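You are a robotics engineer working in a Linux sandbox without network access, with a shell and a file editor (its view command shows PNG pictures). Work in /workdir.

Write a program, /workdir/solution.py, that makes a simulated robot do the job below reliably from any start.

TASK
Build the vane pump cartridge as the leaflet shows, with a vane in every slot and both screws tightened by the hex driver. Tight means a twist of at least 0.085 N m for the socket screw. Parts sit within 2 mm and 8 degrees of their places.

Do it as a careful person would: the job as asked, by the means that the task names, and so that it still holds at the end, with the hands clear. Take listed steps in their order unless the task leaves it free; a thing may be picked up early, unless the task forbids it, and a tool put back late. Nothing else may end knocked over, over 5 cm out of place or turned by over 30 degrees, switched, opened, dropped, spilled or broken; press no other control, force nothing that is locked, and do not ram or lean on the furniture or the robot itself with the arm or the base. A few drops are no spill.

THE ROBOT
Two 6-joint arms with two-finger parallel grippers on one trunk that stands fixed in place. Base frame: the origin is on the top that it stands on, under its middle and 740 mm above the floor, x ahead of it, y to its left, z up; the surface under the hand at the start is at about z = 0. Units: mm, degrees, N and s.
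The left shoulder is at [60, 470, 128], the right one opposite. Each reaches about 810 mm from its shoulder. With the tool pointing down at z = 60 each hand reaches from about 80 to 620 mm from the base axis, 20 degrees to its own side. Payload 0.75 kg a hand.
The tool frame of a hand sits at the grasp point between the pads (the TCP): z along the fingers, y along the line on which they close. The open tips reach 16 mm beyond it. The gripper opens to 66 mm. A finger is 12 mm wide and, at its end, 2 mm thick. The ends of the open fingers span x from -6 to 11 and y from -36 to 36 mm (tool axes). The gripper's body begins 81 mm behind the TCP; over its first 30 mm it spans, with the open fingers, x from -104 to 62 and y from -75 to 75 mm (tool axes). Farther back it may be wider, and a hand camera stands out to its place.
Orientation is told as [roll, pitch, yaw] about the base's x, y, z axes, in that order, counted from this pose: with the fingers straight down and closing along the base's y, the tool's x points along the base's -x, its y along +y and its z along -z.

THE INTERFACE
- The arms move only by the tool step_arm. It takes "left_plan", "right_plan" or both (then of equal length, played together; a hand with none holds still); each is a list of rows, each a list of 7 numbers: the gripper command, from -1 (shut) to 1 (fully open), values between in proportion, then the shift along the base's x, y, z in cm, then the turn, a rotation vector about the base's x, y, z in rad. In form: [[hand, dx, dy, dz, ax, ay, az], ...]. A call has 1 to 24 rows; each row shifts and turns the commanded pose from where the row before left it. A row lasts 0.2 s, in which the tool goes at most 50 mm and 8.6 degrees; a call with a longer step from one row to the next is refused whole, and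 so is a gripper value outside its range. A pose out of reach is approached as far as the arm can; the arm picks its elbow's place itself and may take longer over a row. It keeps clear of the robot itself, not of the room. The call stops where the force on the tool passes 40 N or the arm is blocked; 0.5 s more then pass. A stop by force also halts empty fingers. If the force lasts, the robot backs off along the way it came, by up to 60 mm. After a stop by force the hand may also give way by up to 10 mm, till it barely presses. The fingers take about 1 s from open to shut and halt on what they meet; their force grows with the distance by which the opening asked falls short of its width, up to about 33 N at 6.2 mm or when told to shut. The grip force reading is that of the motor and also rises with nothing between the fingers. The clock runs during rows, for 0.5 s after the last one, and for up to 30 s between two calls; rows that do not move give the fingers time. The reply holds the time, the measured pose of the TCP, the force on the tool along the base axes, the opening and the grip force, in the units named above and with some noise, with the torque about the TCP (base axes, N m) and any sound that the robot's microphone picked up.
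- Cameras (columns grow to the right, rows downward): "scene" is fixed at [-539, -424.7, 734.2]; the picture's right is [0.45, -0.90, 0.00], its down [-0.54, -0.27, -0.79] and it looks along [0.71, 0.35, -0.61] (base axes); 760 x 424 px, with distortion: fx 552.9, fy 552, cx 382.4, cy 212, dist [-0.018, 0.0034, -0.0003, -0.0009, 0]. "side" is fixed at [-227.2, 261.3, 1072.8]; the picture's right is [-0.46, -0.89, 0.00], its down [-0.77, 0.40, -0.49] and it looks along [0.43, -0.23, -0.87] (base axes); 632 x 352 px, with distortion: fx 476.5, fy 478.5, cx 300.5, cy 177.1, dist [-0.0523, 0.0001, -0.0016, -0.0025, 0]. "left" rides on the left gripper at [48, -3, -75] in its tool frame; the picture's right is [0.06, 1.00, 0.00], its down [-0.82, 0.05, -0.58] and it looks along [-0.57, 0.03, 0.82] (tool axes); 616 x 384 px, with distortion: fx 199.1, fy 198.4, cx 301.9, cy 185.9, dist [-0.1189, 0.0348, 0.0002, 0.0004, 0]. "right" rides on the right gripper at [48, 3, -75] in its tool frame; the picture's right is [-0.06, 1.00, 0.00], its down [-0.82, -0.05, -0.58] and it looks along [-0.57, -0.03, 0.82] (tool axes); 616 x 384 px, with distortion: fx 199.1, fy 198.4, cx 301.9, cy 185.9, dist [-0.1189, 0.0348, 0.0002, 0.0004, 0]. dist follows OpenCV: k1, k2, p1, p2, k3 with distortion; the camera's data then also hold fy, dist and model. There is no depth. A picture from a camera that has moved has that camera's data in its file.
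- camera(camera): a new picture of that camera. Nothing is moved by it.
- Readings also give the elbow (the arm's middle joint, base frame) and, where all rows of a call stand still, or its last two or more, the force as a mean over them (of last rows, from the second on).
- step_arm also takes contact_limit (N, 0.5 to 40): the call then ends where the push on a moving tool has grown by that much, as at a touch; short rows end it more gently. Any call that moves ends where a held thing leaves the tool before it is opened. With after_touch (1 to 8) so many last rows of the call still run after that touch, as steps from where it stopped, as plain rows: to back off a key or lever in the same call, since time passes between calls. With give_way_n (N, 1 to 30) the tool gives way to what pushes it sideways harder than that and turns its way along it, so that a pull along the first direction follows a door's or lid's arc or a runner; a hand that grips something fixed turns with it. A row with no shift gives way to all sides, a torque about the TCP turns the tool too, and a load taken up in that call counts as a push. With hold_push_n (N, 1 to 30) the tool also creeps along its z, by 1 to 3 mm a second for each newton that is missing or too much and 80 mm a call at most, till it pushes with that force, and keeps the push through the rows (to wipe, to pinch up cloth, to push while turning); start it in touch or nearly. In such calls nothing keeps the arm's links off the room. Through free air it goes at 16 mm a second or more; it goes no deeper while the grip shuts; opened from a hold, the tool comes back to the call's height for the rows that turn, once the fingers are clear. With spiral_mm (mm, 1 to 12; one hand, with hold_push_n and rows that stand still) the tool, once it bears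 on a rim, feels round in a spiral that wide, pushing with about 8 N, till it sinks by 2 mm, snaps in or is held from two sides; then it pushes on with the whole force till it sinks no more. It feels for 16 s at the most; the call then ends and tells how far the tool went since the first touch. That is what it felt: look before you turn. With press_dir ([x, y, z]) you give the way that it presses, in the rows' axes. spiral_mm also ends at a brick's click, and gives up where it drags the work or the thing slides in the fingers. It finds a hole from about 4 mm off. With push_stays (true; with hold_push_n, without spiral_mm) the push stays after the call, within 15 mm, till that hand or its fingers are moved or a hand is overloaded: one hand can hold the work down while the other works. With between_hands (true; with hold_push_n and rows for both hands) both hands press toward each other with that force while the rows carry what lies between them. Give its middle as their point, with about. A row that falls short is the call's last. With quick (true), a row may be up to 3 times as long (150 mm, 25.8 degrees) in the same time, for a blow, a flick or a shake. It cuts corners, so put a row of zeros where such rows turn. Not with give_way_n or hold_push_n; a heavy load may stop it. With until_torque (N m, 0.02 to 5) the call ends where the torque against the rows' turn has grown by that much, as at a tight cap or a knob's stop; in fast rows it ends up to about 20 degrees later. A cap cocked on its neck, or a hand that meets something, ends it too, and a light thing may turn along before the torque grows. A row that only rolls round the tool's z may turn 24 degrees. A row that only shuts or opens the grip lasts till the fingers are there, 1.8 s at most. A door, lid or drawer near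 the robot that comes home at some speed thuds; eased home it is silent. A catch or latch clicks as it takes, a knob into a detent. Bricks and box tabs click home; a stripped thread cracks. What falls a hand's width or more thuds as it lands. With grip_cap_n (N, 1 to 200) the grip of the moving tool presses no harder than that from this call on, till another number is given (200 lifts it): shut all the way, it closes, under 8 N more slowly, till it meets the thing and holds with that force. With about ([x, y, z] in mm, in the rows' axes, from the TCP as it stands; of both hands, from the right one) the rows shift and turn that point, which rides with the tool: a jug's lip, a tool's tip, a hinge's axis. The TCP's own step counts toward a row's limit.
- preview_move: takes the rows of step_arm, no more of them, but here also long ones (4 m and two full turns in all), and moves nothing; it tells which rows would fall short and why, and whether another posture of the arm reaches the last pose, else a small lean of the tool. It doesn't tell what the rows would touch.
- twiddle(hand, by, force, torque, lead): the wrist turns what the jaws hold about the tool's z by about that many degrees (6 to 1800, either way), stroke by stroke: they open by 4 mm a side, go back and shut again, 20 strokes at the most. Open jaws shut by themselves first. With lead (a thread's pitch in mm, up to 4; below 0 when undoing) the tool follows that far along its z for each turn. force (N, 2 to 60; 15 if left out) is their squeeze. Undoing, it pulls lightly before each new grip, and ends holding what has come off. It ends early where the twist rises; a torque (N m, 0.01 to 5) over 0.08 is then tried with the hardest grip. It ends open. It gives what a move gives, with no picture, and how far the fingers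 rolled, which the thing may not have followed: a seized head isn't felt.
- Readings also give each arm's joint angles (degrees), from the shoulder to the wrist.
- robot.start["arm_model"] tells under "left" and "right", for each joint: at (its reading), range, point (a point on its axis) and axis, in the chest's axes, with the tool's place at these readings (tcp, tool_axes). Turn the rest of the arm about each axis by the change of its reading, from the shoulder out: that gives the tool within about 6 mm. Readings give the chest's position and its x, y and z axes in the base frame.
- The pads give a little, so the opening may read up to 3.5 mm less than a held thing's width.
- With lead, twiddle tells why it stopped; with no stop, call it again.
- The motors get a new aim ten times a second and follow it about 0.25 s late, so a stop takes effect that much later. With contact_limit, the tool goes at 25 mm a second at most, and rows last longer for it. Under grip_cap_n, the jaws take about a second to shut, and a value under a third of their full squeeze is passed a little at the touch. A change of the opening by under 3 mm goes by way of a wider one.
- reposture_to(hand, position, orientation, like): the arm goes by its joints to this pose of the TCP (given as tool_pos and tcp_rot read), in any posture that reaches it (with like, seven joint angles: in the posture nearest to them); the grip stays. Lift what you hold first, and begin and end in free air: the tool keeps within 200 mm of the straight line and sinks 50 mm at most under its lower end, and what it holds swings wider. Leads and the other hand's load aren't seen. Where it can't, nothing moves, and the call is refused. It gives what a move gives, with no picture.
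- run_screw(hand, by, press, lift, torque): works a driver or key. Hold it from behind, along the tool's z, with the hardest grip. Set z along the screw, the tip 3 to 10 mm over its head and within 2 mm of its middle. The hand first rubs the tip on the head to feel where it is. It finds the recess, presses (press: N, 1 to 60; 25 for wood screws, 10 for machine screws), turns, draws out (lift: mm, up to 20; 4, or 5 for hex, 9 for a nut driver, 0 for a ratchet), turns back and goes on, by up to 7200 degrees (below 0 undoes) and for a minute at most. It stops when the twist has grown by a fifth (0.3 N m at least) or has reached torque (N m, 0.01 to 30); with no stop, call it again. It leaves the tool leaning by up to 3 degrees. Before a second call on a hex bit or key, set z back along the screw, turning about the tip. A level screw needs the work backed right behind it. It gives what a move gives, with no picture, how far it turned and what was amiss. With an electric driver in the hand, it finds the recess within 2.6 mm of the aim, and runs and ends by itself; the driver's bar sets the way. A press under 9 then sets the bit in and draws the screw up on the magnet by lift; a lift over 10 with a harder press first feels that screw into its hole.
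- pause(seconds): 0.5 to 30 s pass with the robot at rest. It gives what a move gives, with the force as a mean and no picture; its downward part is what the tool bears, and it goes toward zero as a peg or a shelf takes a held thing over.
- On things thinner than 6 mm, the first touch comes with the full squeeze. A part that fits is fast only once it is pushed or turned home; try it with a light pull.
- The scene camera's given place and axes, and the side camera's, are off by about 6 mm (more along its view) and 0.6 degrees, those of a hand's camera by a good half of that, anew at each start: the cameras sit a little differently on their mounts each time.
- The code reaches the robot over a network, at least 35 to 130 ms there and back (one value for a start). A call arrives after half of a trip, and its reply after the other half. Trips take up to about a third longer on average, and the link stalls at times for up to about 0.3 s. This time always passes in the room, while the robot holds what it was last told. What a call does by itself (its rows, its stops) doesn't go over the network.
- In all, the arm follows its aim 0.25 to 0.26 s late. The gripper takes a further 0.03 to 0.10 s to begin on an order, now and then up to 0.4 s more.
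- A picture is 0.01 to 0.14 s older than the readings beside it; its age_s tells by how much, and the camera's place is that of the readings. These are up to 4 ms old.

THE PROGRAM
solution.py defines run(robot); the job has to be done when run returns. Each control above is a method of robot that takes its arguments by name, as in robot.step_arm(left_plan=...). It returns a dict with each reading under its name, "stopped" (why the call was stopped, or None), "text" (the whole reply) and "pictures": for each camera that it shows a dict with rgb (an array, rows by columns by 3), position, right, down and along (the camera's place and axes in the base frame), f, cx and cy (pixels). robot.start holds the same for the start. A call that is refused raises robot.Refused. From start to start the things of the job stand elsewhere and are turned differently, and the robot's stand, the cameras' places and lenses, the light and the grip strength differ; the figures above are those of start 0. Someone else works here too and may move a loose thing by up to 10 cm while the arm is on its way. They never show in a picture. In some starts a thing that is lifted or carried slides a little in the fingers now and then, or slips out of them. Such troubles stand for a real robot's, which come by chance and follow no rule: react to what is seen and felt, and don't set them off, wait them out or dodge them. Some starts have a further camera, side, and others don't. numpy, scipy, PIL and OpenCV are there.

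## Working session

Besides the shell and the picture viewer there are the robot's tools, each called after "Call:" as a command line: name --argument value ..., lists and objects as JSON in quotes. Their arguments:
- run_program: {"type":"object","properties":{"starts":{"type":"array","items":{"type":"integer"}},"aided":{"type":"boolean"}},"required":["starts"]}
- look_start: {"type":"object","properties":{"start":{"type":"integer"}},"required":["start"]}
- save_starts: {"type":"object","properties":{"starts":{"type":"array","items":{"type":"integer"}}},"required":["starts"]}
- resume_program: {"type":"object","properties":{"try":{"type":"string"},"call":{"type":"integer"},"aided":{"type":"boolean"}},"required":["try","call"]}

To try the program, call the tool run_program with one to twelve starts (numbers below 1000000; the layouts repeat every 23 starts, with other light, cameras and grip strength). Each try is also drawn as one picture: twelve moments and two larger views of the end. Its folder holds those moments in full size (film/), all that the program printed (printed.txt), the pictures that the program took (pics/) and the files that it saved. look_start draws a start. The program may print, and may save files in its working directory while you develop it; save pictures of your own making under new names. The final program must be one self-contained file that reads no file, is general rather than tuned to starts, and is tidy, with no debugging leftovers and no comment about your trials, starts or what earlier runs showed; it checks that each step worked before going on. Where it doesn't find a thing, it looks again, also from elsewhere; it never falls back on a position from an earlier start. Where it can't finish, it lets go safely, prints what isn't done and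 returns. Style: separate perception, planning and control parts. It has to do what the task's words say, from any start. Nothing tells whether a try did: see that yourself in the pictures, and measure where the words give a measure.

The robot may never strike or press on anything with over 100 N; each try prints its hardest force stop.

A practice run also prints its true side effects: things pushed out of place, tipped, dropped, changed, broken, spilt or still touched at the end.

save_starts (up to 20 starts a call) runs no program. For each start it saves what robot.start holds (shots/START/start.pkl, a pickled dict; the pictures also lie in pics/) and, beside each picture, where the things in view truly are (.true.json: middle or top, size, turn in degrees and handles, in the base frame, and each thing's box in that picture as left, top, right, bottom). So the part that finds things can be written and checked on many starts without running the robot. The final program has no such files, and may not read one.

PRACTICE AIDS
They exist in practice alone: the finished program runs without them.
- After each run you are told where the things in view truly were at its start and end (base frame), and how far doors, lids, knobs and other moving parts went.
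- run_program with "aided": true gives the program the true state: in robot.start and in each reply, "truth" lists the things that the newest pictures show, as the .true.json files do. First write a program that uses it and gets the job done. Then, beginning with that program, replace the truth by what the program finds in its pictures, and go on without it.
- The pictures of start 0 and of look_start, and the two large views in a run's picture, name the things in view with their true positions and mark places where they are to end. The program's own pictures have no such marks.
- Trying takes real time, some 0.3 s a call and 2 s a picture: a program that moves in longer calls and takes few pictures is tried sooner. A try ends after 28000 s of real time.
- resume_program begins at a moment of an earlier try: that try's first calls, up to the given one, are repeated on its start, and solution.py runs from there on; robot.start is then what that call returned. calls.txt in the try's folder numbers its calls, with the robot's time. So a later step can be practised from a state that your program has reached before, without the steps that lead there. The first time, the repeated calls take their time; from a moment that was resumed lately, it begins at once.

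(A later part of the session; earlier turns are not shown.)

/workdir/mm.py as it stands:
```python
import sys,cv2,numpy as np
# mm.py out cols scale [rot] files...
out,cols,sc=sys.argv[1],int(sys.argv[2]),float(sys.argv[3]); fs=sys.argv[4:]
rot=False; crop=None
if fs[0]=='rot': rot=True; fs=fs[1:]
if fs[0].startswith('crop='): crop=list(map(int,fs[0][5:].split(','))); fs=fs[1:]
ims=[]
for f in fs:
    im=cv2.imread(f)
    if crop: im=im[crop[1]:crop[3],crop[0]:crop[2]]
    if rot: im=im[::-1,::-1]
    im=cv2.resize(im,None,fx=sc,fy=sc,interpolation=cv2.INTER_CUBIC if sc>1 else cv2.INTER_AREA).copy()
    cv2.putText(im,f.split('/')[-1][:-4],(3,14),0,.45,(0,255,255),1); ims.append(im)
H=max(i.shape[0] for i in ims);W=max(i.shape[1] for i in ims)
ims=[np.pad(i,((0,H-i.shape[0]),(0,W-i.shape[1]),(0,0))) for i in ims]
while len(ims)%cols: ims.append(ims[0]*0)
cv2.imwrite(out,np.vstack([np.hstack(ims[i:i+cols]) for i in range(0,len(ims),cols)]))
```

View /workdir/v/a.png

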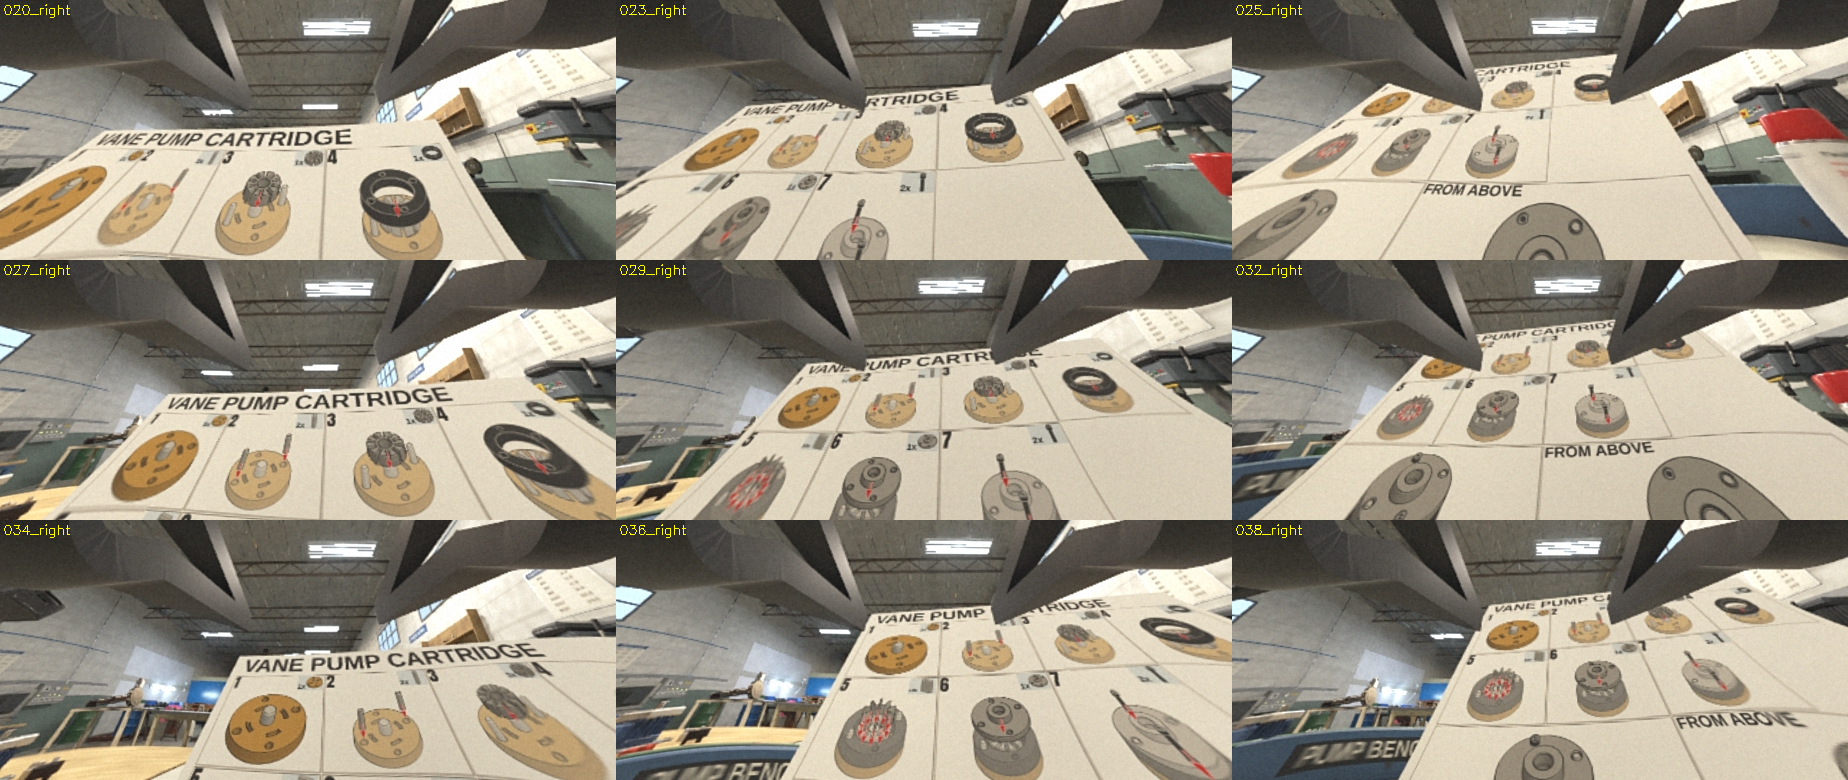

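```bash
cd /workdir; cat > dev/base0.py <<'E'
import numpy as np, cv2, pickle, time
from scipy.spatial.transform import Rotation as Rot
np.set_printoptions(suppress=True,precision=2,linewidth=200)
R0=np.diag([-1.,1,-1])
def rpy2R(r): return Rot.from_euler('xyz',r,degrees=True).as_matrix()@R0
def R2rpy(R): return Rot.from_matrix(R@R0.T).as_euler('xyz',degrees=True)
class Bot:
    def __init__(s,robot):
        s.r=robot; s.last=robot.start; s.g={'left':1.,'right':1.}; s.log=[]
        s.cmd={h:s.pose(h) for h in s.g}
    def pose(s,h): return np.array(s.last[h+'_tool_pos'],float),rpy2R(s.last[h+'_tcp_rot'])
    def step(s,h,rows,**k):
        s.last=s.r.step_arm(**{h+'_plan':[list(map(float,r)) for r in rows]},**k)
        p,R=s.cmd[h]
        for r in rows: p=p+np.array(r[1:4])*10; R=Rot.from_rotvec(r[4:7]).as_matrix()@R
        s.cmd[h]=(p,R); s.log.append(('step',h,rows,k,s.last,s.cmd[h])); return s.last
    def goto(s,h,p,R,v=35,w=7,**k):
        p0,Ra=s.cmd[h]; d=np.array(p)-p0; rv=Rot.from_matrix(R@Ra.T).as_rotvec()
        n=int(max(1,np.ceil(np.linalg.norm(d)/v),np.ceil(np.degrees(np.linalg.norm(rv))/w)))
        rows=[[s.g[h],*(d/n/10),*(rv/n)]]*n
        for i in range(0,n,24): s.step(h,rows[i:i+24],**k)
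        p1,R1=s.pose(h)
        print('goto',h,np.round(p),'err',np.round(p1-p,1),np.round(np.degrees(Rot.from_matrix(R1@R.T).as_rotvec()),1),s.last['stopped'],s.last[h+'_contact_force'],s.last['t'],s.last[h+'_joint angles'])
    def cam(s,c):
        time.sleep(.3)
        r=s.r.camera(camera=c); s.log.append(('cam',c,r,s.last)); return r
    def save(s): pickle.dump(s.log,open('log.pkl','wb'))
E
cat > dev/e2.py <<'E'
def run(robot):
    b=Bot(robot)
    h='right'
    b.goto(h,[280,-200,260],rpy2R([0,-40,0]))
    for y,x0 in ((-110,0),(-10,-6),(90,-12),(170,-18)):
      for x,z in ((425,225),(395,150),(360,80)):
        b.goto(h,[x+x0,y,z],rpy2R([0,-40,0 if y<50 else 20]))
        r=b.cam(h)
      b.goto(h,[330,y,200],rpy2R([0,-40,0 if y<50 else 20]))
    b.goto(h,[246,-66,150],rpy2R([0,0,60]))
    def look(h,P,yaw,d=(25,),pit=(0,30)):
      for p in pit:
        R=rpy2R([0,p,yaw])
        for dd in d:
          if p==0: pos=np.array(P)+[0,0,dd+5]-R[:,0]*20
          else: pos=np.array(P)+[0,0,dd+10]-rpy2R([0,0,yaw])[:,0]*30
          b.goto(h,pos,R); b.cam(h)
      b.goto(h,np.array(P)+[0,0,80],rpy2R([0,0,yaw]))
    look(h,[246,-66,20],60)
    look(h,[130,37,32],90)
    look(h,[100,-120,24],55)
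    look(h,[100,-120,24],145)
    b.goto(h,[150,-170,200],rpy2R([0,0,0]))
    look(h,[213,-200,44],0)
    b.goto(h,[150,-270,200],rpy2R([0,0,0]))
    b.goto(h,[200,-265,80],rpy2R([0,0,0]));b.cam(h)
    b.goto(h,[245,-265,80],rpy2R([0,0,0]));b.cam(h)
    b.goto(h,[200,-265,200],rpy2R([0,0,0]))
    b.goto(h,[200,-345,180],rpy2R([0,0,0]));b.cam(h)
    h='left'
    b.goto(h,[181,172,150],rpy2R([0,0,-60]))
    look(h,[181,172,23],-60)
    look(h,[79,187,20],-60)
    b.save()
E
cat dev/base0.py dev/e2.py > solution.py
```

```text
(no output)
```

Call:
run_program --starts '[0]' --aided true

```text
start 0: the program ran to its end; ended at 86 s after 75 calls; force stops 0; side effects: none; picture: runs/004_start0/film.png
truly, at the start (base frame, mm): port plate middle [130.0, 37.0, 16.0], turned -100.0 degrees; cam ring middle [246.0, -66.0, 10.0], turned -98.0 degrees; slotted rotor middle [79.0, 187.0, 10.0], turned -2.0 degrees; top plate middle [181.0, 172.0, 12.0], turned -164.0 degrees; vane middle [86.0, -96.0, 14.0], turned -35.0 degrees; vane middle [67.0, -124.0, 14.0], turned -35.0 degrees; vane middle [47.0, -151.0, 14.0], turned -35.0 degrees; vane middle [27.0, -179.0, 14.0], turned -35.0 degrees; vane middle [8.0, -207.0, 14.0], turned -35.0 degrees; vane middle [120.0, -120.0, 14.0], turned -35.0 degrees; vane middle [101.0, -148.0, 14.0], turned -35.0 degrees; vane middle [81.0, -176.0, 14.0], turned -35.0 degrees; vane middle [62.0, -203.0, 14.0], turned -35.0 degrees; vane middle [42.0, -231.0, 14.0], turned -35.0 degrees; locating pin middle [213.0, -179.0, 24.0], turned -87.0 degrees; locating pin middle [215.0, -217.0, 24.0], turned -87.0 degrees
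truly, at the end (base frame, mm): port plate middle [130.0, 37.0, 16.0], turned -100.0 degrees; cam ring middle [289.0, -101.0, 10.0], turned -97.0 degrees; slotted rotor middle [79.0, 187.0, 10.0], turned -2.0 degrees; top plate middle [181.0, 172.0, 12.0], turned -164.0 degrees; vane middle [86.0, -96.0, 14.0], turned -35.0 degrees; vane middle [67.0, -124.0, 14.0], turned -35.0 degrees; vane middle [47.0, -151.0, 14.0], turned -35.0 degrees; vane middle [27.0, -179.0, 14.0], turned -35.0 degrees; vane middle [8.0, -207.0, 14.0], turned -35.0 degrees; vane middle [120.0, -120.0, 14.0], turned -35.0 degrees; vane middle [101.0, -148.0, 14.0], turned -35.0 degrees; vane middle [81.0, -176.0, 14.0], turned -35.0 degrees; vane middle [62.0, -203.0, 14.0], turned -35.0 degrees; vane middle [42.0, -231.0, 14.0], turned -35.0 degrees; locating pin middle [213.0, -179.0, 24.0], turned -87.0 degrees; locating pin middle [215.0, -217.0, 24.0], turned -87.0 degrees
-103.   59.] err [-41.1 -98.8 -15.3] [16.9 19.8 -6.8] None [1.8, -7.3, -0.9] 52.0 [97.9, -2.9, 0.0, 131.7, -4.1, 53.8, -37.5]
goto right [ 100 -120  104] err [-41.9 -94.1 -16.4] [13.9 21.6 -6.9] None [1.1, 8.7, -2.0] 54.3 [71.6, -17.8, 0.0, 141.0, 31.1, 52.9, -84.5]
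goto right [ 150 -170  200] err [-40.6 -96.9 -16.8] [ -0.1 -26.3  -6.2] None [0.9, -7.1, -5.1] 59.1 [100.4, -26.8, 0.0, 128.4, -25.4, 85.6, 110.4]
goto right [ 233. -200.   74.] err [-43.1 -94.6 -11.5] [  0.6 -25.8  -7.3] None [-2.0, 1.6, 4.5] 60.7 [76.5, -20.6, 0.0, 149.3, -33.3, 51.1, 105.1]
goto right [ 243. -200.   79.] err [-44.6 -98.3 -15.9] [ -3.6 -26.2  -6.4] None [-6.2, -5.8, -1.2] 62.8 [49.4, -13.7, 0.0, 138.5, 2.3, 59.0, 55.2]
goto right [ 213 -200  124] err [-42.2 -93.8 -14.4] [  0.2 -25.5  -7.1] None [1.7, 9.2, 0.2] 64.8 [82.2, -27.8, 0.0, 143.7, -28.2, 64.8, 101.7]
goto right [ 150 -270  200] err [-39.3 -97.1 -15.7] [ -0.2 -26.5  -6.7] None [0.1, -0.5, -4.9] 66.3 [109.2, -48.4, 0.0, 140.0, -24.4, 98.5, 114.5]
goto right [ 200 -265   80] err [-57.9 -97.   26.8] [  0.7 -25.7  -7.3] None [-1.1, -0.9, 5.3] 67.5 [92.3, -45.9, 0.0, 153.9, -26.5, 75.7, 107.2]
goto right [ 245 -265   80] err [ -59.9 -100.7   22. ] [ -0.2 -25.7  -7. ] None [-2.8, -6.0, -3.3] 68.9 [70.4, -43.7, 0.0, 154.0, -27.3, 65.1, 88.2]
goto right [ 200 -265  200] err [-58.7 -98.5  19.8] [  0.  -26.1  -6.7] None [0.7, -3.1, -6.6] 70.8 [93.2, -48.8, 0.0, 133.3, -26.1, 97.9, 96.9]
goto right [ 200 -345  180] err [-58.7 -94.8  27.5] [  0.7 -25.7  -7. ] None [0.1, 3.7, 5.0] 72.0 [98.6, -67.2, 0.0, 140.1, -26.9, 109.9, 96.9]
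goto left [181 172 150] err [ 0.2  5.5 -1. ] [0.3 0.2 0.3] None [-2.8, 7.5, -1.6] 75.2 [67.5, -5.7, 0.0, 111.9, 0.0, 74.1, 7.7]
goto left [191. 155.  53.] err [-0.3  1.   5.7] [-0.4 -0.   0.1] None [-0.4, -1.3, 4.0] 76.6 [67.3, 5.3, 0.0, 117.5, 0.1, 56.8, 7.3]
goto left [196. 146.  58.] err [-0.9  3.2  1.8] [-0.1 -0.6 -0.1] None [-4.0, 9.6, 0.8] 78.7 [65.8, 25.2, 0.0, 92.8, 2.4, 91.6, 5.1]
goto left [181 172 103] err [ 0.2  2.1 -0.1] [0.5 0.4 0.2] None [3.3, -9.0, -0.3] 80.8 [67.6, -1.8, 0.0, 116.9, 0.2, 65.5, 7.7]
goto left [ 89. 170.  50.] err [1.7 2.1 4.9] [-0.6 -0.2  0.1] None [0.6, -1.3, 4.9] 82.2 [84.2, -1.1, 0.0, 126.6, -0.2, 54.0, 24.4]
goto left [ 94. 161.  55.] err [0.2 4.2 2. ] [-0.3 -0.9 -0.1] None [-1.2, 9.2, 0.4] 84.2 [78.2, 17.7, 0.0, 105.6, 8.3, 85.0, 15.4]
goto left [ 79 187 100] err [-1.4  1.   1.8] [ 0.4 -0.1  0.2] None [0.7, -8.3, 1.0] 86.3 [86.5, -8.5, 0.0, 124.6, -0.1, 64.3, 26.7]
```

```bash
cd /workdir; ls runs; cat $(ls -d runs/* | tail -1)/printed.txt
```

```text
003_start0
004_start0
goto right [ 280 -200  260] err [-1.6 -1.3  2.6] [0.2 0.  0.1] None [-0.6, 0.8, 4.4] 1.8 [71.4, -14.4, 0.0, 107.8, -38.9, 75.3, 77.6]
goto right [ 425 -110  225] err [-2.9 -5.1 -5.8] [-0.8  0.1  0.2] None [-7.5, -9.3, -3.8] 3.4 [56.8, 13.6, 0.0, 82.8, -36.8, 64.8, 66.8]
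goto right [ 395 -110  150] err [-1.8 -1.   1.3] [ 0.  -0.2  0. ] None [0.6, 0.4, 5.2] 5.1 [60.3, 14.0, 0.0, 95.7, -42.5, 56.0, 80.3]
goto right [ 360 -110   80] err [-0.3 -0.9  2.4] [ 0.1 -0.3 -0. ] None [1.5, 3.0, 4.2] 6.7 [64.6, 17.2, 0.0, 105.6, -49.9, 49.7, 95.6]
goto right [ 330 -110  200] err [ -0.1  -2.6 -15.6] [-1.8  0.2  0.1] None [0.7, 1.1, -6.5] 8.6 [68.6, 7.7, 0.0, 97.7, -41.4, 65.8, 82.4]
goto right [419 -10 225] err [-4.  -2.7 -7.4] [-0.8 -0.1  0.3] None [-7.2, -15.9, -6.5] 10.0 [63.8, 32.7, 0.0, 53.0, -36.6, 77.3, 65.9]
goto right [389 -10 150] err [ -3.5  -1.2 -16.8] [-1.9  0.6  0.2] None [8.4, 19.5, -0.7] 11.7 [66.8, 32.3, 0.0, 69.6, -39.8, 67.4, 78.3]
goto right [354 -10  80] err [-4.2 -2.4 -0.4] [-0.4 -0.2  0.1] None [1.4, 4.1, 3.2] 13.3 [70.7, 32.1, 0.0, 81.0, -44.5, 60.4, 91.0]
goto right [330 -10 200] err [ -3.2  -1.4 -18.4] [-2.2  0.1  0.2] None [0.6, 1.1, -5.9] 15.2 [73.4, 26.3, 0.0, 70.5, -39.9, 75.6, 79.9]
goto right [413  90 225] err [-12.6 -11.4 -10.7] [-0.6 -0.1 -2.2] None [-5.0, -13.9, -3.1] 16.6 [66.9, 52.4, 0.0, 17.5, -29.6, 82.9, 45.3]
goto right [383  90 150] err [-12.2 -11.2 -26.4] [-1.9  0.6 -2.2] None [10.0, 25.9, -0.2] 18.4 [69.7, 43.5, 0.0, 51.4, -34.1, 64.3, 60.7]
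goto right [348  90  80] err [-12.3 -13.6 -17.4] [-1.3  0.2 -2.3] None [4.3, 15.6, -0.3] 20.1 [73.2, 42.7, 0.0, 64.9, -40.0, 55.6, 73.3]
goto right [330  90 200] err [-11.5 -12.  -29.5] [-2.3  0.1 -2.1] None [1.1, 2.7, -5.5] 21.9 [75.1, 38.3, 0.0, 51.9, -35.2, 71.4, 62.5]
goto right [407 170 225] err [-61.9 -63.2 -27.8] [-0.6 -0.2 -2.1] None [-3.0, -9.8, -0.4] 23.0 [73.2, 55.3, 0.0, 15.1, -32.4, 85.4, 50.7]
goto right [377 170 150] err [-61.8 -65.  -43.3] [-2.   0.3 -2.2] None [7.0, 26.9, 0.0] 24.8 [76.1, 46.6, 0.0, 48.9, -36.3, 67.5, 66.8]
goto right [342 170  80] err [-61.6 -62.9 -21.2] [-0.3 -0.2 -2.2] None [0.3, 5.6, 4.8] 26.5 [79.7, 46.4, 0.0, 59.1, -40.9, 60.5, 78.1]
goto right [330 170 200] err [-60.4 -63.6 -46.3] [-2.4 -0.1 -2.2] None [1.0, 2.6, -5.7] 28.3 [80.9, 43.7, 0.0, 45.4, -36.7, 75.7, 66.7]
goto right [246 -66 150] err [-61.9 -61.1 -24.7] [-1.  -1.  -1.9] None [3.6, 12.0, -0.8] 30.6 [70.8, 4.5, 0.0, 104.4, -1.3, 71.7, 13.1]
goto right [256. -49.  50.] err [-61.7 -62.7 -16.2] [-0.1 -1.  -1.9] None [0.5, 2.0, 3.8] 31.8 [70.0, 14.9, 0.0, 109.5, -1.2, 55.5, 12.5]
goto right [261. -40.  55.] err [-62.2 -66.  -20.7] [-1.1 -2.  -1. ] None [-4.7, -12.8, 0.9] 33.9 [67.8, 34.7, 0.0, 81.6, 2.5, 93.5, 8.9]
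goto right [246 -66 100] err [-60.6 -65.2 -23.8] [-1.3 -0.5 -1.9] None [4.2, 11.1, -0.8] 35.9 [70.2, 7.9, 0.0, 110.2, -1.0, 63.0, 12.5]
goto right [130.  57.  62.] err [-41.6 -90.1 -14.7] [-0.5 -1.1 -7.2] None [-1.2, -9.1, 0.0] 37.5 [86.8, 22.9, 0.0, 93.8, -1.2, 63.9, 4.4]
goto right [130.  67.  67.] err [-41.  -98.7 -19.2] [25.1 -3.1 -6.5] None [-0.8, -12.8, -0.1] 39.0 [86.8, 25.8, 0.0, 89.0, -1.4, 70.2, 4.3]
goto right [130  37 112] err [-41.7 -95.7 -23.9] [24.3  0.5 -6.9] None [0.0, 11.9, -1.9] 41.0 [85.7, 2.7, 0.0, 118.4, 1.4, 34.8, 1.7]
goto right [ 111. -104.   54.] err [-42.4 -95.7 -16.8] [ 20.9 -14.5  -7. ] None [-1.0, 9.5, -4.2] 42.7 [102.2, -11.2, 0.0, 147.3, -37.6, 32.9, 84.3]
goto right [117. -95.  59.] err [-41.8 -99.2 -16.7] [ 19.2 -17.8  -6.3] None [-0.2, -7.7, -1.1] 44.7 [86.1, -0.6, 0.0, 129.2, 1.1, 55.8, 37.4]
goto right [ 100 -120  104] err [-41.1 -94.  -16.4] [ 20.7 -14.3  -7.4] None [-2.2, 8.8, -1.3] 46.8 [105.8, -21.9, 0.0, 144.2, -28.6, 46.1, 76.2]
goto right [  84. -109.   54.] err [-43.6 -98.7 -16. ] [13.8 21.4 -7.3] None [-2.3, -7.2, 0.8] 50.0 [76.9, -9.7, 0.0, 145.5, 37.9, 39.9, -89.3]
goto right [  75. -103.   59.] err [-41.1 -98.8 -15.3] [16.9 19.8 -6.8] None [1.8, -7.3, -0.9] 52.0 [97.9, -2.9, 0.0, 131.7, -4.1, 53.8, -37.5]
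goto right [ 100 -120  104] err [-41.9 -94.1 -16.4] [13.9 21.6 -6.9] None [1.1, 8.7, -2.0] 54.3 [71.6, -17.8, 0.0, 141.0, 31.1, 52.9, -84.5]
goto right [ 150 -170  200] err [-40.6 -96.9 -16.8] [ -0.1 -26.3  -6.2] None [0.9, -7.1, -5.1] 59.1 [100.4, -26.8, 0.0, 128.4, -25.4, 85.6, 110.4]
goto right [ 233. -200.   74.] err [-43.1 -94.6 -11.5] [  0.6 -25.8  -7.3] None [-2.0, 1.6, 4.5] 60.7 [76.5, -20.6, 0.0, 149.3, -33.3, 51.1, 105.1]
goto right [ 243. -200.   79.] err [-44.6 -98.3 -15.9] [ -3.6 -26.2  -6.4] None [-6.2, -5.8, -1.2] 62.8 [49.4, -13.7, 0.0, 138.5, 2.3, 59.0, 55.2]
goto right [ 213 -200  124] err [-42.2 -93.8 -14.4] [  0.2 -25.5  -7.1] None [1.7, 9.2, 0.2] 64.8 [82.2, -27.8, 0.0, 143.7, -28.2, 64.8, 101.7]
goto right [ 150 -270  200] err [-39.3 -97.1 -15.7] [ -0.2 -26.5  -6.7] None [0.1, -0.5, -4.9] 66.3 [109.2, -48.4, 0.0, 140.0, -24.4, 98.5, 114.5]
goto right [ 200 -265   80] err [-57.9 -97.   26.8] [  0.7 -25.7  -7.3] None [-1.1, -0.9, 5.3] 67.5 [92.3, -45.9, 0.0, 153.9, -26.5, 75.7, 107.2]
goto right [ 245 -265   80] err [ -59.9 -100.7   22. ] [ -0.2 -25.7  -7. ] None [-2.8, -6.0, -3.3] 68.9 [70.4, -43.7, 0.0, 154.0, -27.3, 65.1, 88.2]
goto right [ 200 -265  200] err [-58.7 -98.5  19.8] [  0.  -26.1  -6.7] None [0.7, -3.1, -6.6] 70.8 [93.2, -48.8, 0.0, 133.3, -26.1, 97.9, 96.9]
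goto right [ 200 -345  180] err [-58.7 -94.8  27.5] [  0.7 -25.7  -7. ] None [0.1, 3.7, 5.0] 72.0 [98.6, -67.2, 0.0, 140.1, -26.9, 109.9, 96.9]
goto left [181 172 150] err [ 0.2  5.5 -1. ] [0.3 0.2 0.3] None [-2.8, 7.5, -1.6] 75.2 [67.5, -5.7, 0.0, 111.9, 0.0, 74.1, 7.7]
goto left [191. 155.  53.] err [-0.3  1.   5.7] [-0.4 -0.   0.1] None [-0.4, -1.3, 4.0] 76.6 [67.3, 5.3, 0.0, 117.5, 0.1, 56.8, 7.3]
goto left [196. 146.  58.] err [-0.9  3.2  1.8] [-0.1 -0.6 -0.1] None [-4.0, 9.6, 0.8] 78.7 [65.8, 25.2, 0.0, 92.8, 2.4, 91.6, 5.1]
goto left [181 172 103] err [ 0.2  2.1 -0.1] [0.5 0.4 0.2] None [3.3, -9.0, -0.3] 80.8 [67.6, -1.8, 0.0, 116.9, 0.2, 65.5, 7.7]
goto left [ 89. 170.  50.] err [1.7 2.1 4.9] [-0.6 -0.2  0.1] None [0.6, -1.3, 4.9] 82.2 [84.2, -1.1, 0.0, 126.6, -0.2, 54.0, 24.4]
goto left [ 94. 161.  55.] err [0.2 4.2 2. ] [-0.3 -0.9 -0.1] None [-1.2, 9.2, 0.4] 84.2 [78.2, 17.7, 0.0, 105.6, 8.3, 85.0, 15.4]
goto left [ 79 187 100] err [-1.4  1.   1.8] [ 0.4 -0.1  0.2] None [0.7, -8.3, 1.0] 86.3 [86.5, -8.5, 0.0, 124.6, -0.1, 64.3, 26.7]
```

```bash
cd /workdir; python3 -c "
import pickle
L=pickle.load(open('runs/004_start0/log.pkl','rb'))
base=set(L[0][4].keys())
for i,e in enumerate(L):
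    if e[0]=='step':
        ex={k:v for k,v in e[4].items() if k not in base}
        if ex: print(i,ex)
print(base)
"; ls runs/004_start0/pics/*.png | tr '\n' ' '; python3 mm.py v/a.png 3 1.3 rot crop=100,0,516,300 $(ls runs/004_start0/pics/*right.png | sed -n 2,10p)
```

```text
15 {'right hand out of reach, approached as far as the arm can': 'row 4 (row 4: the arm is stretched; short by 16.0 mm and 2.0 degrees)'}
22 {'right hand out of reach, approached as far as the arm can': 'row 2 (row 2: the arm is stretched; short by 16.0 mm and 0.0 degrees)'}
35 {'right hand out of reach, approached as far as the arm can': "row 5 (row 5: the arm would meet the robot's body; short by 30.0 mm and 5.0 degrees)"}
37 {'right hand out of reach, approached as far as the arm can': "row 2 (row 2: the arm would meet the robot's body; short by 2.0 mm and 6.0 degrees)"}
57 {'right hand out of reach, approached as far as the arm can': "row 3 (row 3: the arm would meet the robot's body; short by 9.0 mm and 0.0 degrees)"}
64 {"left joints allow a turn about the tool's z of": [180.0, -160.0]}
65 {"left joints allow a turn about the tool's z of": [180.0, -160.0]}
67 {"left joints allow a turn about the tool's z of": [180.0, -170.0]}
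69 {"left joints allow a turn about the tool's z of": [180.0, -160.0]}
70 {"left joints allow a turn about the tool's z of": [200.0, -150.0]}
72 {"left joints allow a turn about the tool's z of": [190.0, -160.0]}
74 {"left joints allow a turn about the tool's z of": [200.0, -140.0]}
{'t', "right joints allow a turn about the tool's z of", 'left_grip_force', 'right_tool_pos', 'right_joint angles', 'right_tcp_rot', 'pictures', 'left_tool_pos', 'right_grip_width', 'left_joint angles', 'truth', 'chest position', 'left_elbow', 'stopped', 'left_tcp_rot', 'right_contact_force', 'left_grip_width', 'left_ft_torque', 'right_ft_torque', 'right_grip_force', 'chest axes', 'right_elbow', 'left_contact_force', 'text'}
runs/004_start0/pics/000_left.png runs/004_start0/pics/000_right.png runs/004_start0/pics/000_scene.png runs/004_start0/pics/000_side.png runs/004_start0/pics/003_right.png runs/004_start0/pics/006_right.png runs/004_start0/pics/008_right.png runs/004_start0/pics/011_right.png runs/004_start0/pics/014_right.png runs/004_start0/pics/016_right.png runs/004_start0/pics/020_right.png runs/004_start0/pics/022_right.png runs/004_start0/pics/024_right.png runs/004_start0/pics/028_right.png runs/004_start0/pics/030_right.png runs/004_start0/pics/032_right.png runs/004_start0/pics/037_right.png runs/004_start0/pics/040_right.png runs/004_start0/pics/043_right.png runs/004_start0/pics/046_right.png runs/004_start0/pics/049_right.png runs/004_start0/pics/052_right.png runs/004_start0/pics/056_right.png runs/004_start0/pics/058_right.png runs/004_start0/pics/063_right.png runs/004_start0/pics/065_right.png runs/004_start0/pics/070_right.png runs/004_start0/pics/072_right.png runs/004_start0/pics/076_right.png runs/004_start0/pics/080_left.png runs/004_start0/pics/082_left.png runs/004_start0/pics/086_left.png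 runs/004_start0/pics/088_left.png 
```

View /workdir/v/a.png

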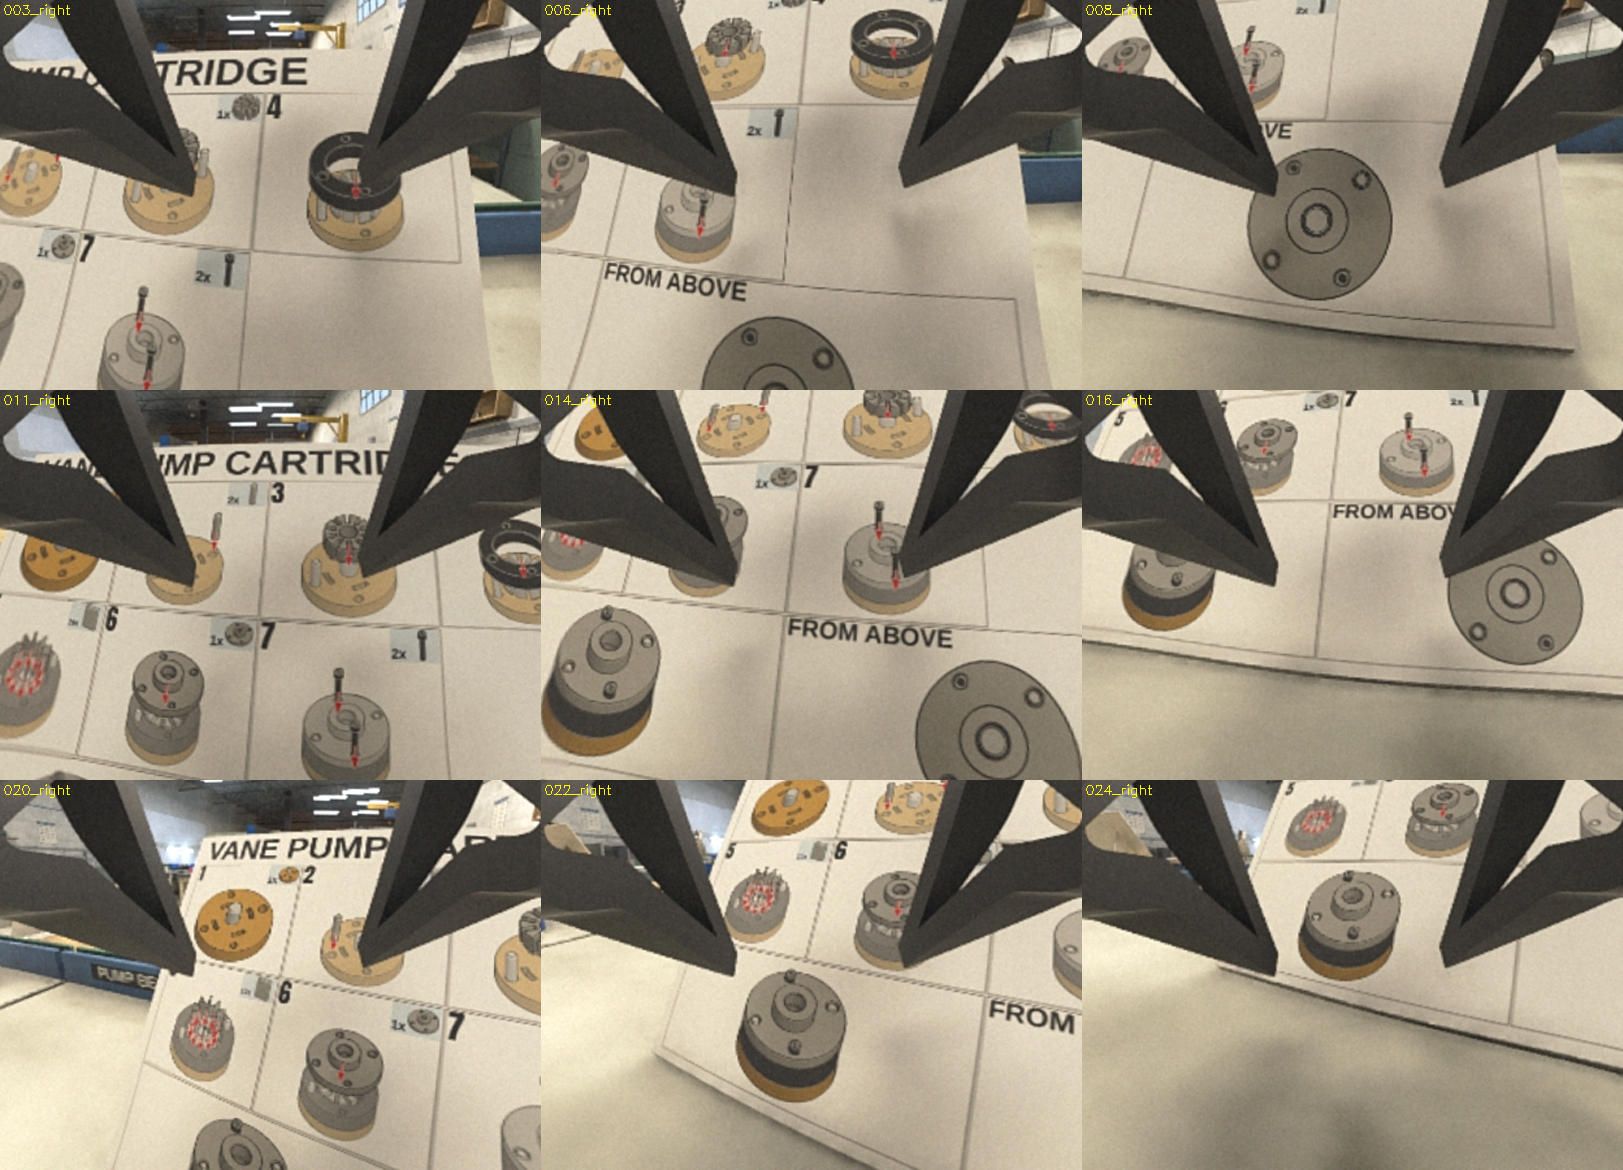

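```bash
cd /workdir; P=runs/004_start0/pics; python3 mm.py v/a.png 3 1 $P/040_right.png $P/043_right.png $P/046_right.png $P/049_right.png $P/052_right.png $P/056_right.png $P/063_right.png $P/065_right.png $P/080_left.png $P/082_left.png $P/086_left.png $P/088_left.png
```

```text
(no output)
```

View /workdir/v/a.png

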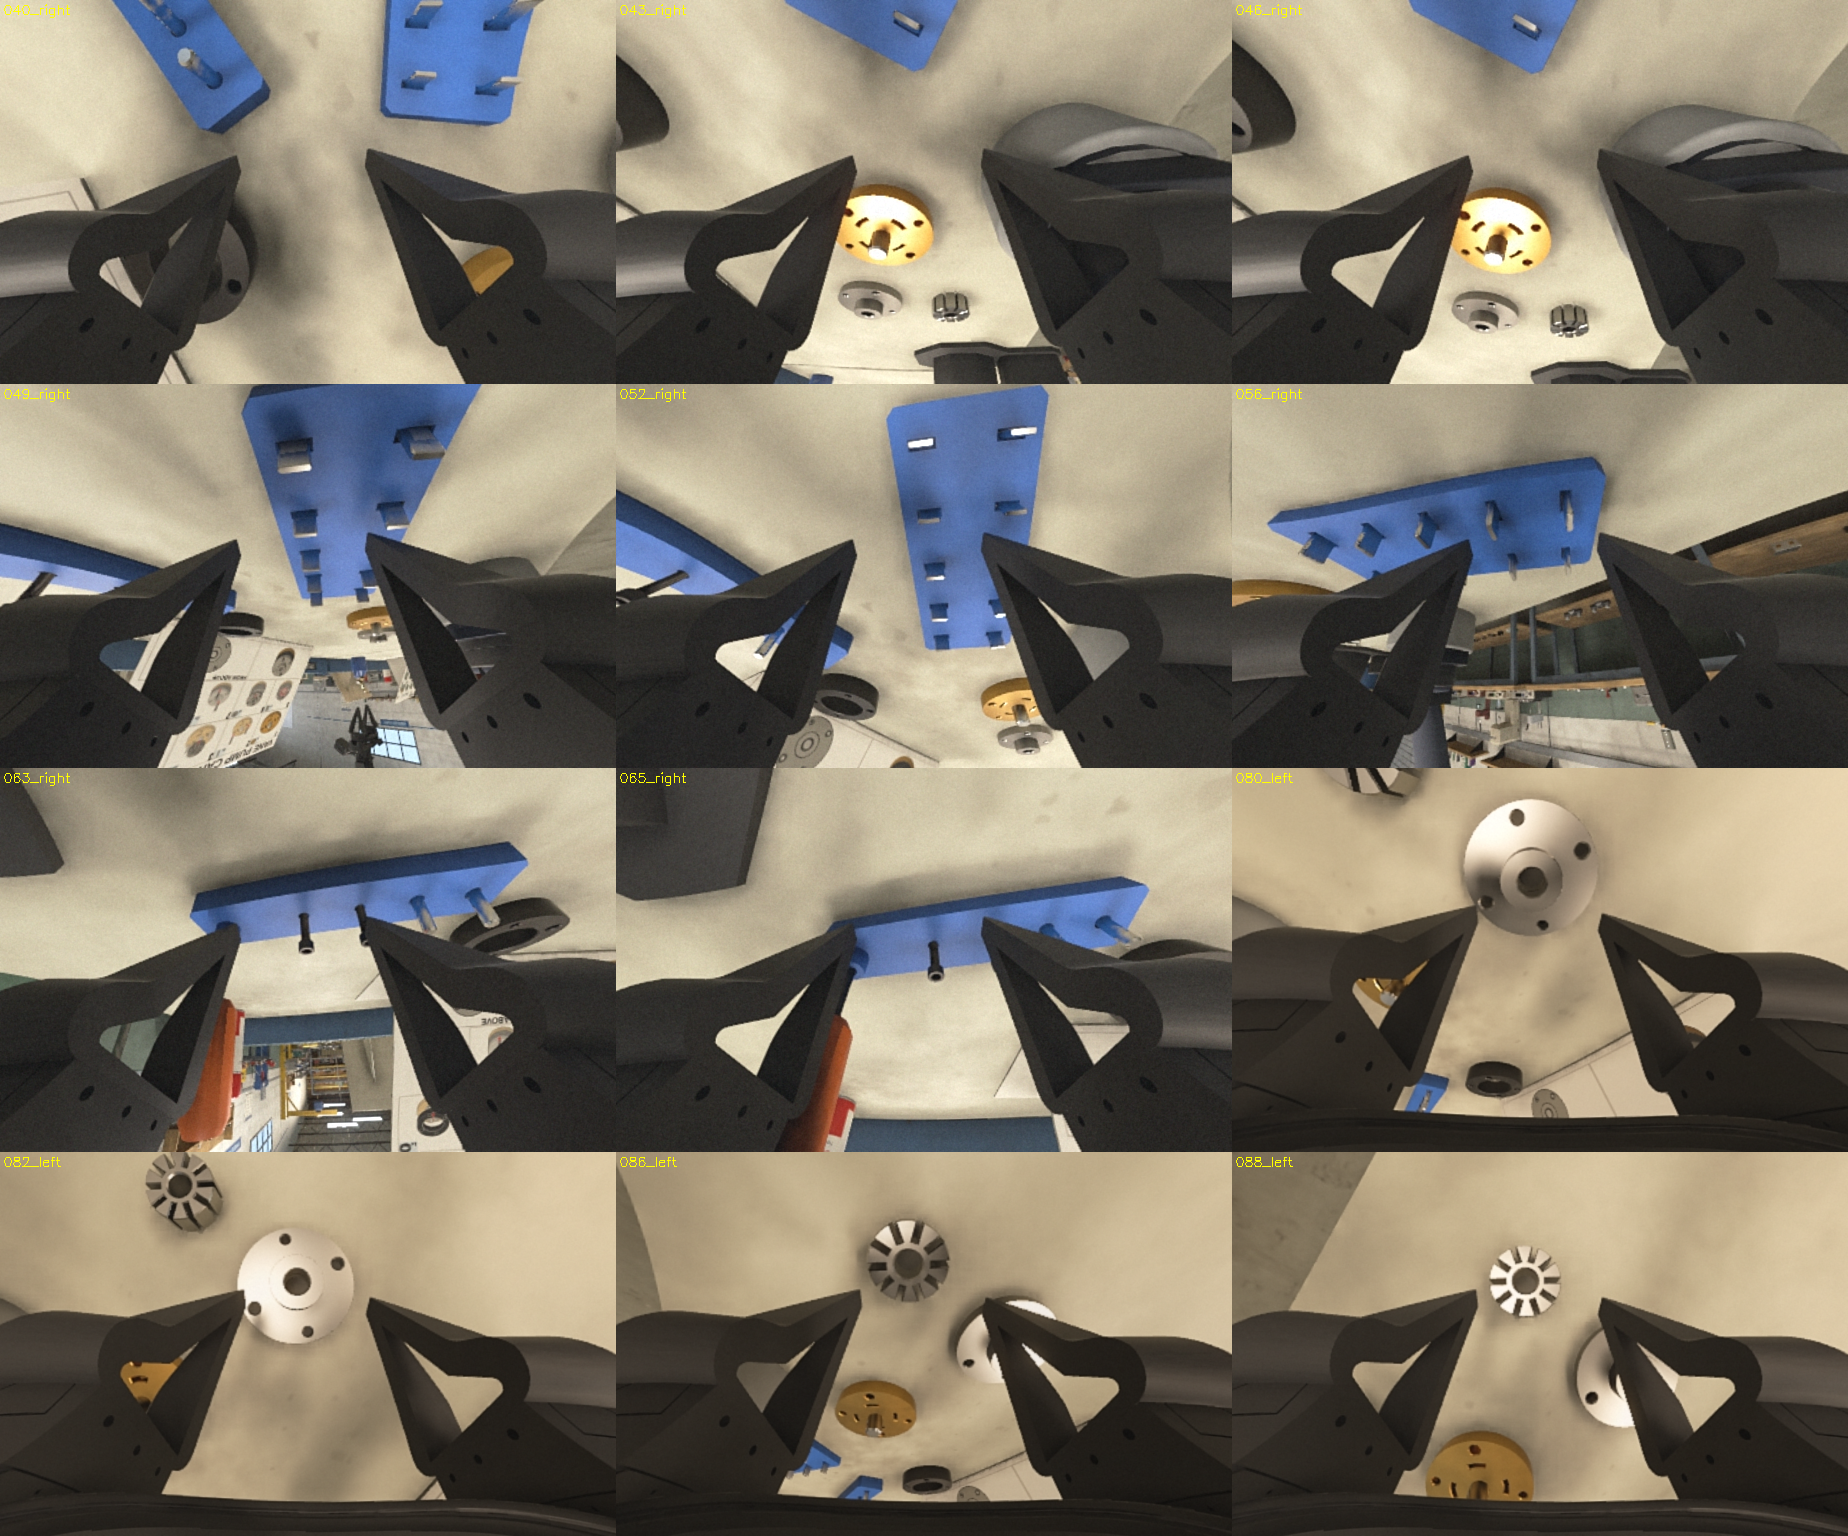

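```bash
cd /workdir; cat > dev/kin.py <<'E'
import numpy as np
from scipy.spatial.transform import Rotation as Rot
np.set_printoptions(suppress=True,precision=2,linewidth=200)
R0=np.diag([-1.,1,-1])
def rpy2R(r): return Rot.from_euler('xyz',r,degrees=True).as_matrix()@R0
def R2rpy(R): return Rot.from_matrix(R@R0.T).as_euler('xyz',degrees=True)
def Rx(a):
    c,s=np.cos(np.radians(a)),np.sin(np.radians(a)); return np.array([[1,0,0],[0,c,-s],[0,s,c]])
def Ry(a):
    c,s=np.cos(np.radians(a)),np.sin(np.radians(a)); return np.array([[c,0,s],[0,1,0],[-s,0,c]])
def Rz(a):
    c,s=np.cos(np.radians(a)),np.sin(np.radians(a)); return np.array([[c,-s,0],[s,c,0],[0,0,1]])
SH={'left':np.array([60,470,128.]),'right':np.array([60,-470,128.])}
L1,A1,L2,L3=305.94,11.31,300.,199.8
TOOL=np.array([[0,0,1.],[0,1,0],[-1,0,0]])
def own(h,j):
    s=1 if h=='right' else -1
    return np.array([s*j[0],j[1],j[3],s*j[4],j[5],s*j[6]])
def fk(h,q):
    Ra=Rz(q[0]); e=SH[h]+Ra@Ry(q[1]+A1)@[0,0,L1]
    Rb=Ra@Ry(q[1]+q[2]-90); w=e+Rb[:,0]*L2
    Rc=Rb@Rx(q[3])@Ry(q[4])@Rx(q[5])
    return w+Rc[:,0]*L3,Rc@TOOL
def ik(h,p,R,near=None):
    w=p-R[:,2]*L3-SH[h]; q0=np.degrees(np.arctan2(w[1],w[0])); r=np.hypot(w[0],w[1]); d=np.hypot(r,w[2])
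    a=np.degrees(np.arctan2(r,w[2])-np.arccos(np.clip((L1*L1+d*d-L2*L2)/(2*L1*d),-1,1)))
    g=180-np.degrees(np.arccos(np.clip((L1*L1+L2*L2-d*d)/(2*L1*L2),-1,1)))
    q1=a-A1; q2=g+A1
    M=(Rz(q0)@Ry(q1+q2-90)).T@R@TOOL.T
    q4=np.degrees(np.arccos(np.clip(M[0,0],-1,1))); q3=np.degrees(np.arctan2(M[1,0],-M[2,0])); q5=np.degrees(np.arctan2(M[0,1],M[0,2]))
    return np.array([q0,q1,q2,q3,q4,q5])
E
python3 -c "
exec(open('dev/kin.py').read())
import pickle
L=pickle.load(open('runs/004_start0/log.pkl','rb'))
E=[]
for e in L:
    if e[0]=='step':
        h=e[1];r=e[4];q=own(h,r[h+'_joint angles']);p,R=fk(h,q);Rm=rpy2R(r[h+'_tcp_rot'])
        E.append(np.r_[p-r[h+'_tool_pos'],np.degrees(Rot.from_matrix(R@Rm.T).as_rotvec()),ik(h,np.array(r[h+'_tool_pos']),Rm)-q])
E=np.array(E);print(E.mean(0),E.std(0),abs(E).max(0),sep='\n')
"
```

```text
[ 0.06  0.21 -0.15 -0.03  0.04  0.03  0.03 -0.11  0.14 -0.04 -0.04  0.09]
[0.24 0.3  0.34 0.06 0.05 0.06 0.09 0.16 0.3  0.06 0.15 0.13]
[0.63 0.82 1.1  0.17 0.14 0.14 0.56 1.09 2.14 0.16 0.93 0.65]
```

```bash
cd /workdir; sed -i 's/199.8/200./' dev/kin.py; cat > dev/base0.py <<'E'
import cv2, pickle, time
class Bot:
    def __init__(s,robot):
        s.r=robot; s.last=robot.start; s.g={'left':1.,'right':1.}; s.log=[]
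        s.cmd={h:s.pose(h) for h in s.g}
    def pose(s,h): return np.array(s.last[h+'_tool_pos'],float),rpy2R(s.last[h+'_tcp_rot'])
    def q(s,h): return ik(h,*s.pose(h))
    def step(s,h,rows,**k):
        s.last=s.r.step_arm(**{h+'_plan':[list(map(float,r)) for r in rows]},**k)
        p,R=s.cmd[h]
        for r in rows: p=p+np.array(r[1:4])*10; R=Rot.from_rotvec(r[4:7]).as_matrix()@R
        s.cmd[h]=(p,R)
        if s.last['stopped'] or any('out of reach' in a for a in s.last):
            print('   !!',s.last['stopped'],[v for a,v in s.last.items() if 'out of reach' in a]); s.cmd[h]=s.pose(h)
        s.log.append(('step',h,rows,k,s.last,s.cmd[h])); return s.last
    def path(s,h,poses,**k):
        p0,Ra=s.cmd[h]; rows=[]
        for p,R in poses:
            rows.append([s.g[h],*((p-p0)/10),*Rot.from_matrix(R@Ra.T).as_rotvec()]); p0,Ra=p,R
        for i in range(0,len(rows),24): s.step(h,rows[i:i+24],**k)
    def goto(s,h,p,R,v=35,w=7,quiet=False,**k):
        p0,Ra=s.cmd[h]; d=np.array(p)-p0; rv=Rot.from_matrix(R@Ra.T).as_rotvec()
        n=int(max(1,np.ceil(np.linalg.norm(d)/v),np.ceil(np.degrees(np.linalg.norm(rv))/w)))
        rows=[[s.g[h],*(d/n/10),*(rv/n)]]*n
        for i in range(0,n,24): s.step(h,rows[i:i+24],**k)
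        p1,R1=s.pose(h)
        if not quiet: print('goto',h,np.round(p),'err',np.round(p1-p,1),np.round(np.degrees(Rot.from_matrix(R1@R.T).as_rotvec()),1),s.last['stopped'],s.last[h+'_contact_force'],s.last['t'],s.last[h+'_joint angles'])
    def cam(s,c,tag=''):
        time.sleep(.3)
        r=s.r.camera(camera=c); s.log.append(('cam',c,r,s.last,tag)); return r
    def save(s): pickle.dump(s.log,open('log.pkl','wb'))
E
cat > dev/e3.py <<'E'
def run(robot):
    b=Bot(robot); h='right'; out={}
    t0=time.time()
    b.goto(h,[200,-150,250],rpy2R([0,0,40]))
    b.goto(h,[170,30,120],rpy2R([0,0,40]))
    q0=ik(h,*b.cmd[h])
    for j,amp,st in ((0,.8,.05),(1,1.6,.1),(2,2.4,.15),(4,1.2,.15),(3,1.2,.15),(5,1.2,.15)):
        n=int(round(amp/st)); seq=list(range(1,n+1))+list(range(n-1,-n-1,-1))+list(range(-n+1,1)); rec=[]
        for k in seq:
            q=q0.copy(); q[j]+=k*st; b.path(h,[fk(h,q)]); rec.append(np.r_[q-q0,b.q(h)-q0,b.last[h+'_contact_force']])
        out[j]=np.array(rec)
    print('t',time.time()-t0)
    rng=np.random.default_rng(0)
    for name,A,n in (('d1',np.array([1,2,3,1,1,1.]),22),('d2',np.array([.6,1.2,2,.8,.8,.8]),22),('d3',np.array([1,2,3,1,1,1.]),11)):
        rec=[]
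        for t in range(10):
            qt=q0+rng.normal(size=6)*.5
            if name=='d3': seq=[(-1)**(k//2)*(1-k/22) for k in range(22)]
            else: seq=[(-1)**k*(1-k/n) for k in range(n)]
            b.path(h,[fk(h,qt+A*a) for a in seq+[0,0]],quick=True)
            rec.append(b.q(h)-qt)
        out[name]=np.array(rec); print(name,np.mean(rec,0),np.std(rec,0))
    rec=[]
    for t in range(12):
        qt=q0+rng.normal(size=6)*.5; A=np.array([1.5,-2.5,-3.5,2,2,2.])
        b.path(h,[fk(h,qt+A*a) for a in [.5,1,1,.6,.4,.3,.2,.1,0,0]])
        rec.append(b.q(h)-qt)
    out['appr']=np.array(rec); print('appr',np.mean(rec,0),np.std(rec,0))
    for t in range(4):
        b.last=robot.pause(seconds=2); print(b.pose(h)[0])
    pickle.dump(out,open('out.pkl','wb')); b.save()
E
cat dev/kin.py dev/base0.py dev/e3.py > solution.py
```

```text
(no output)
```

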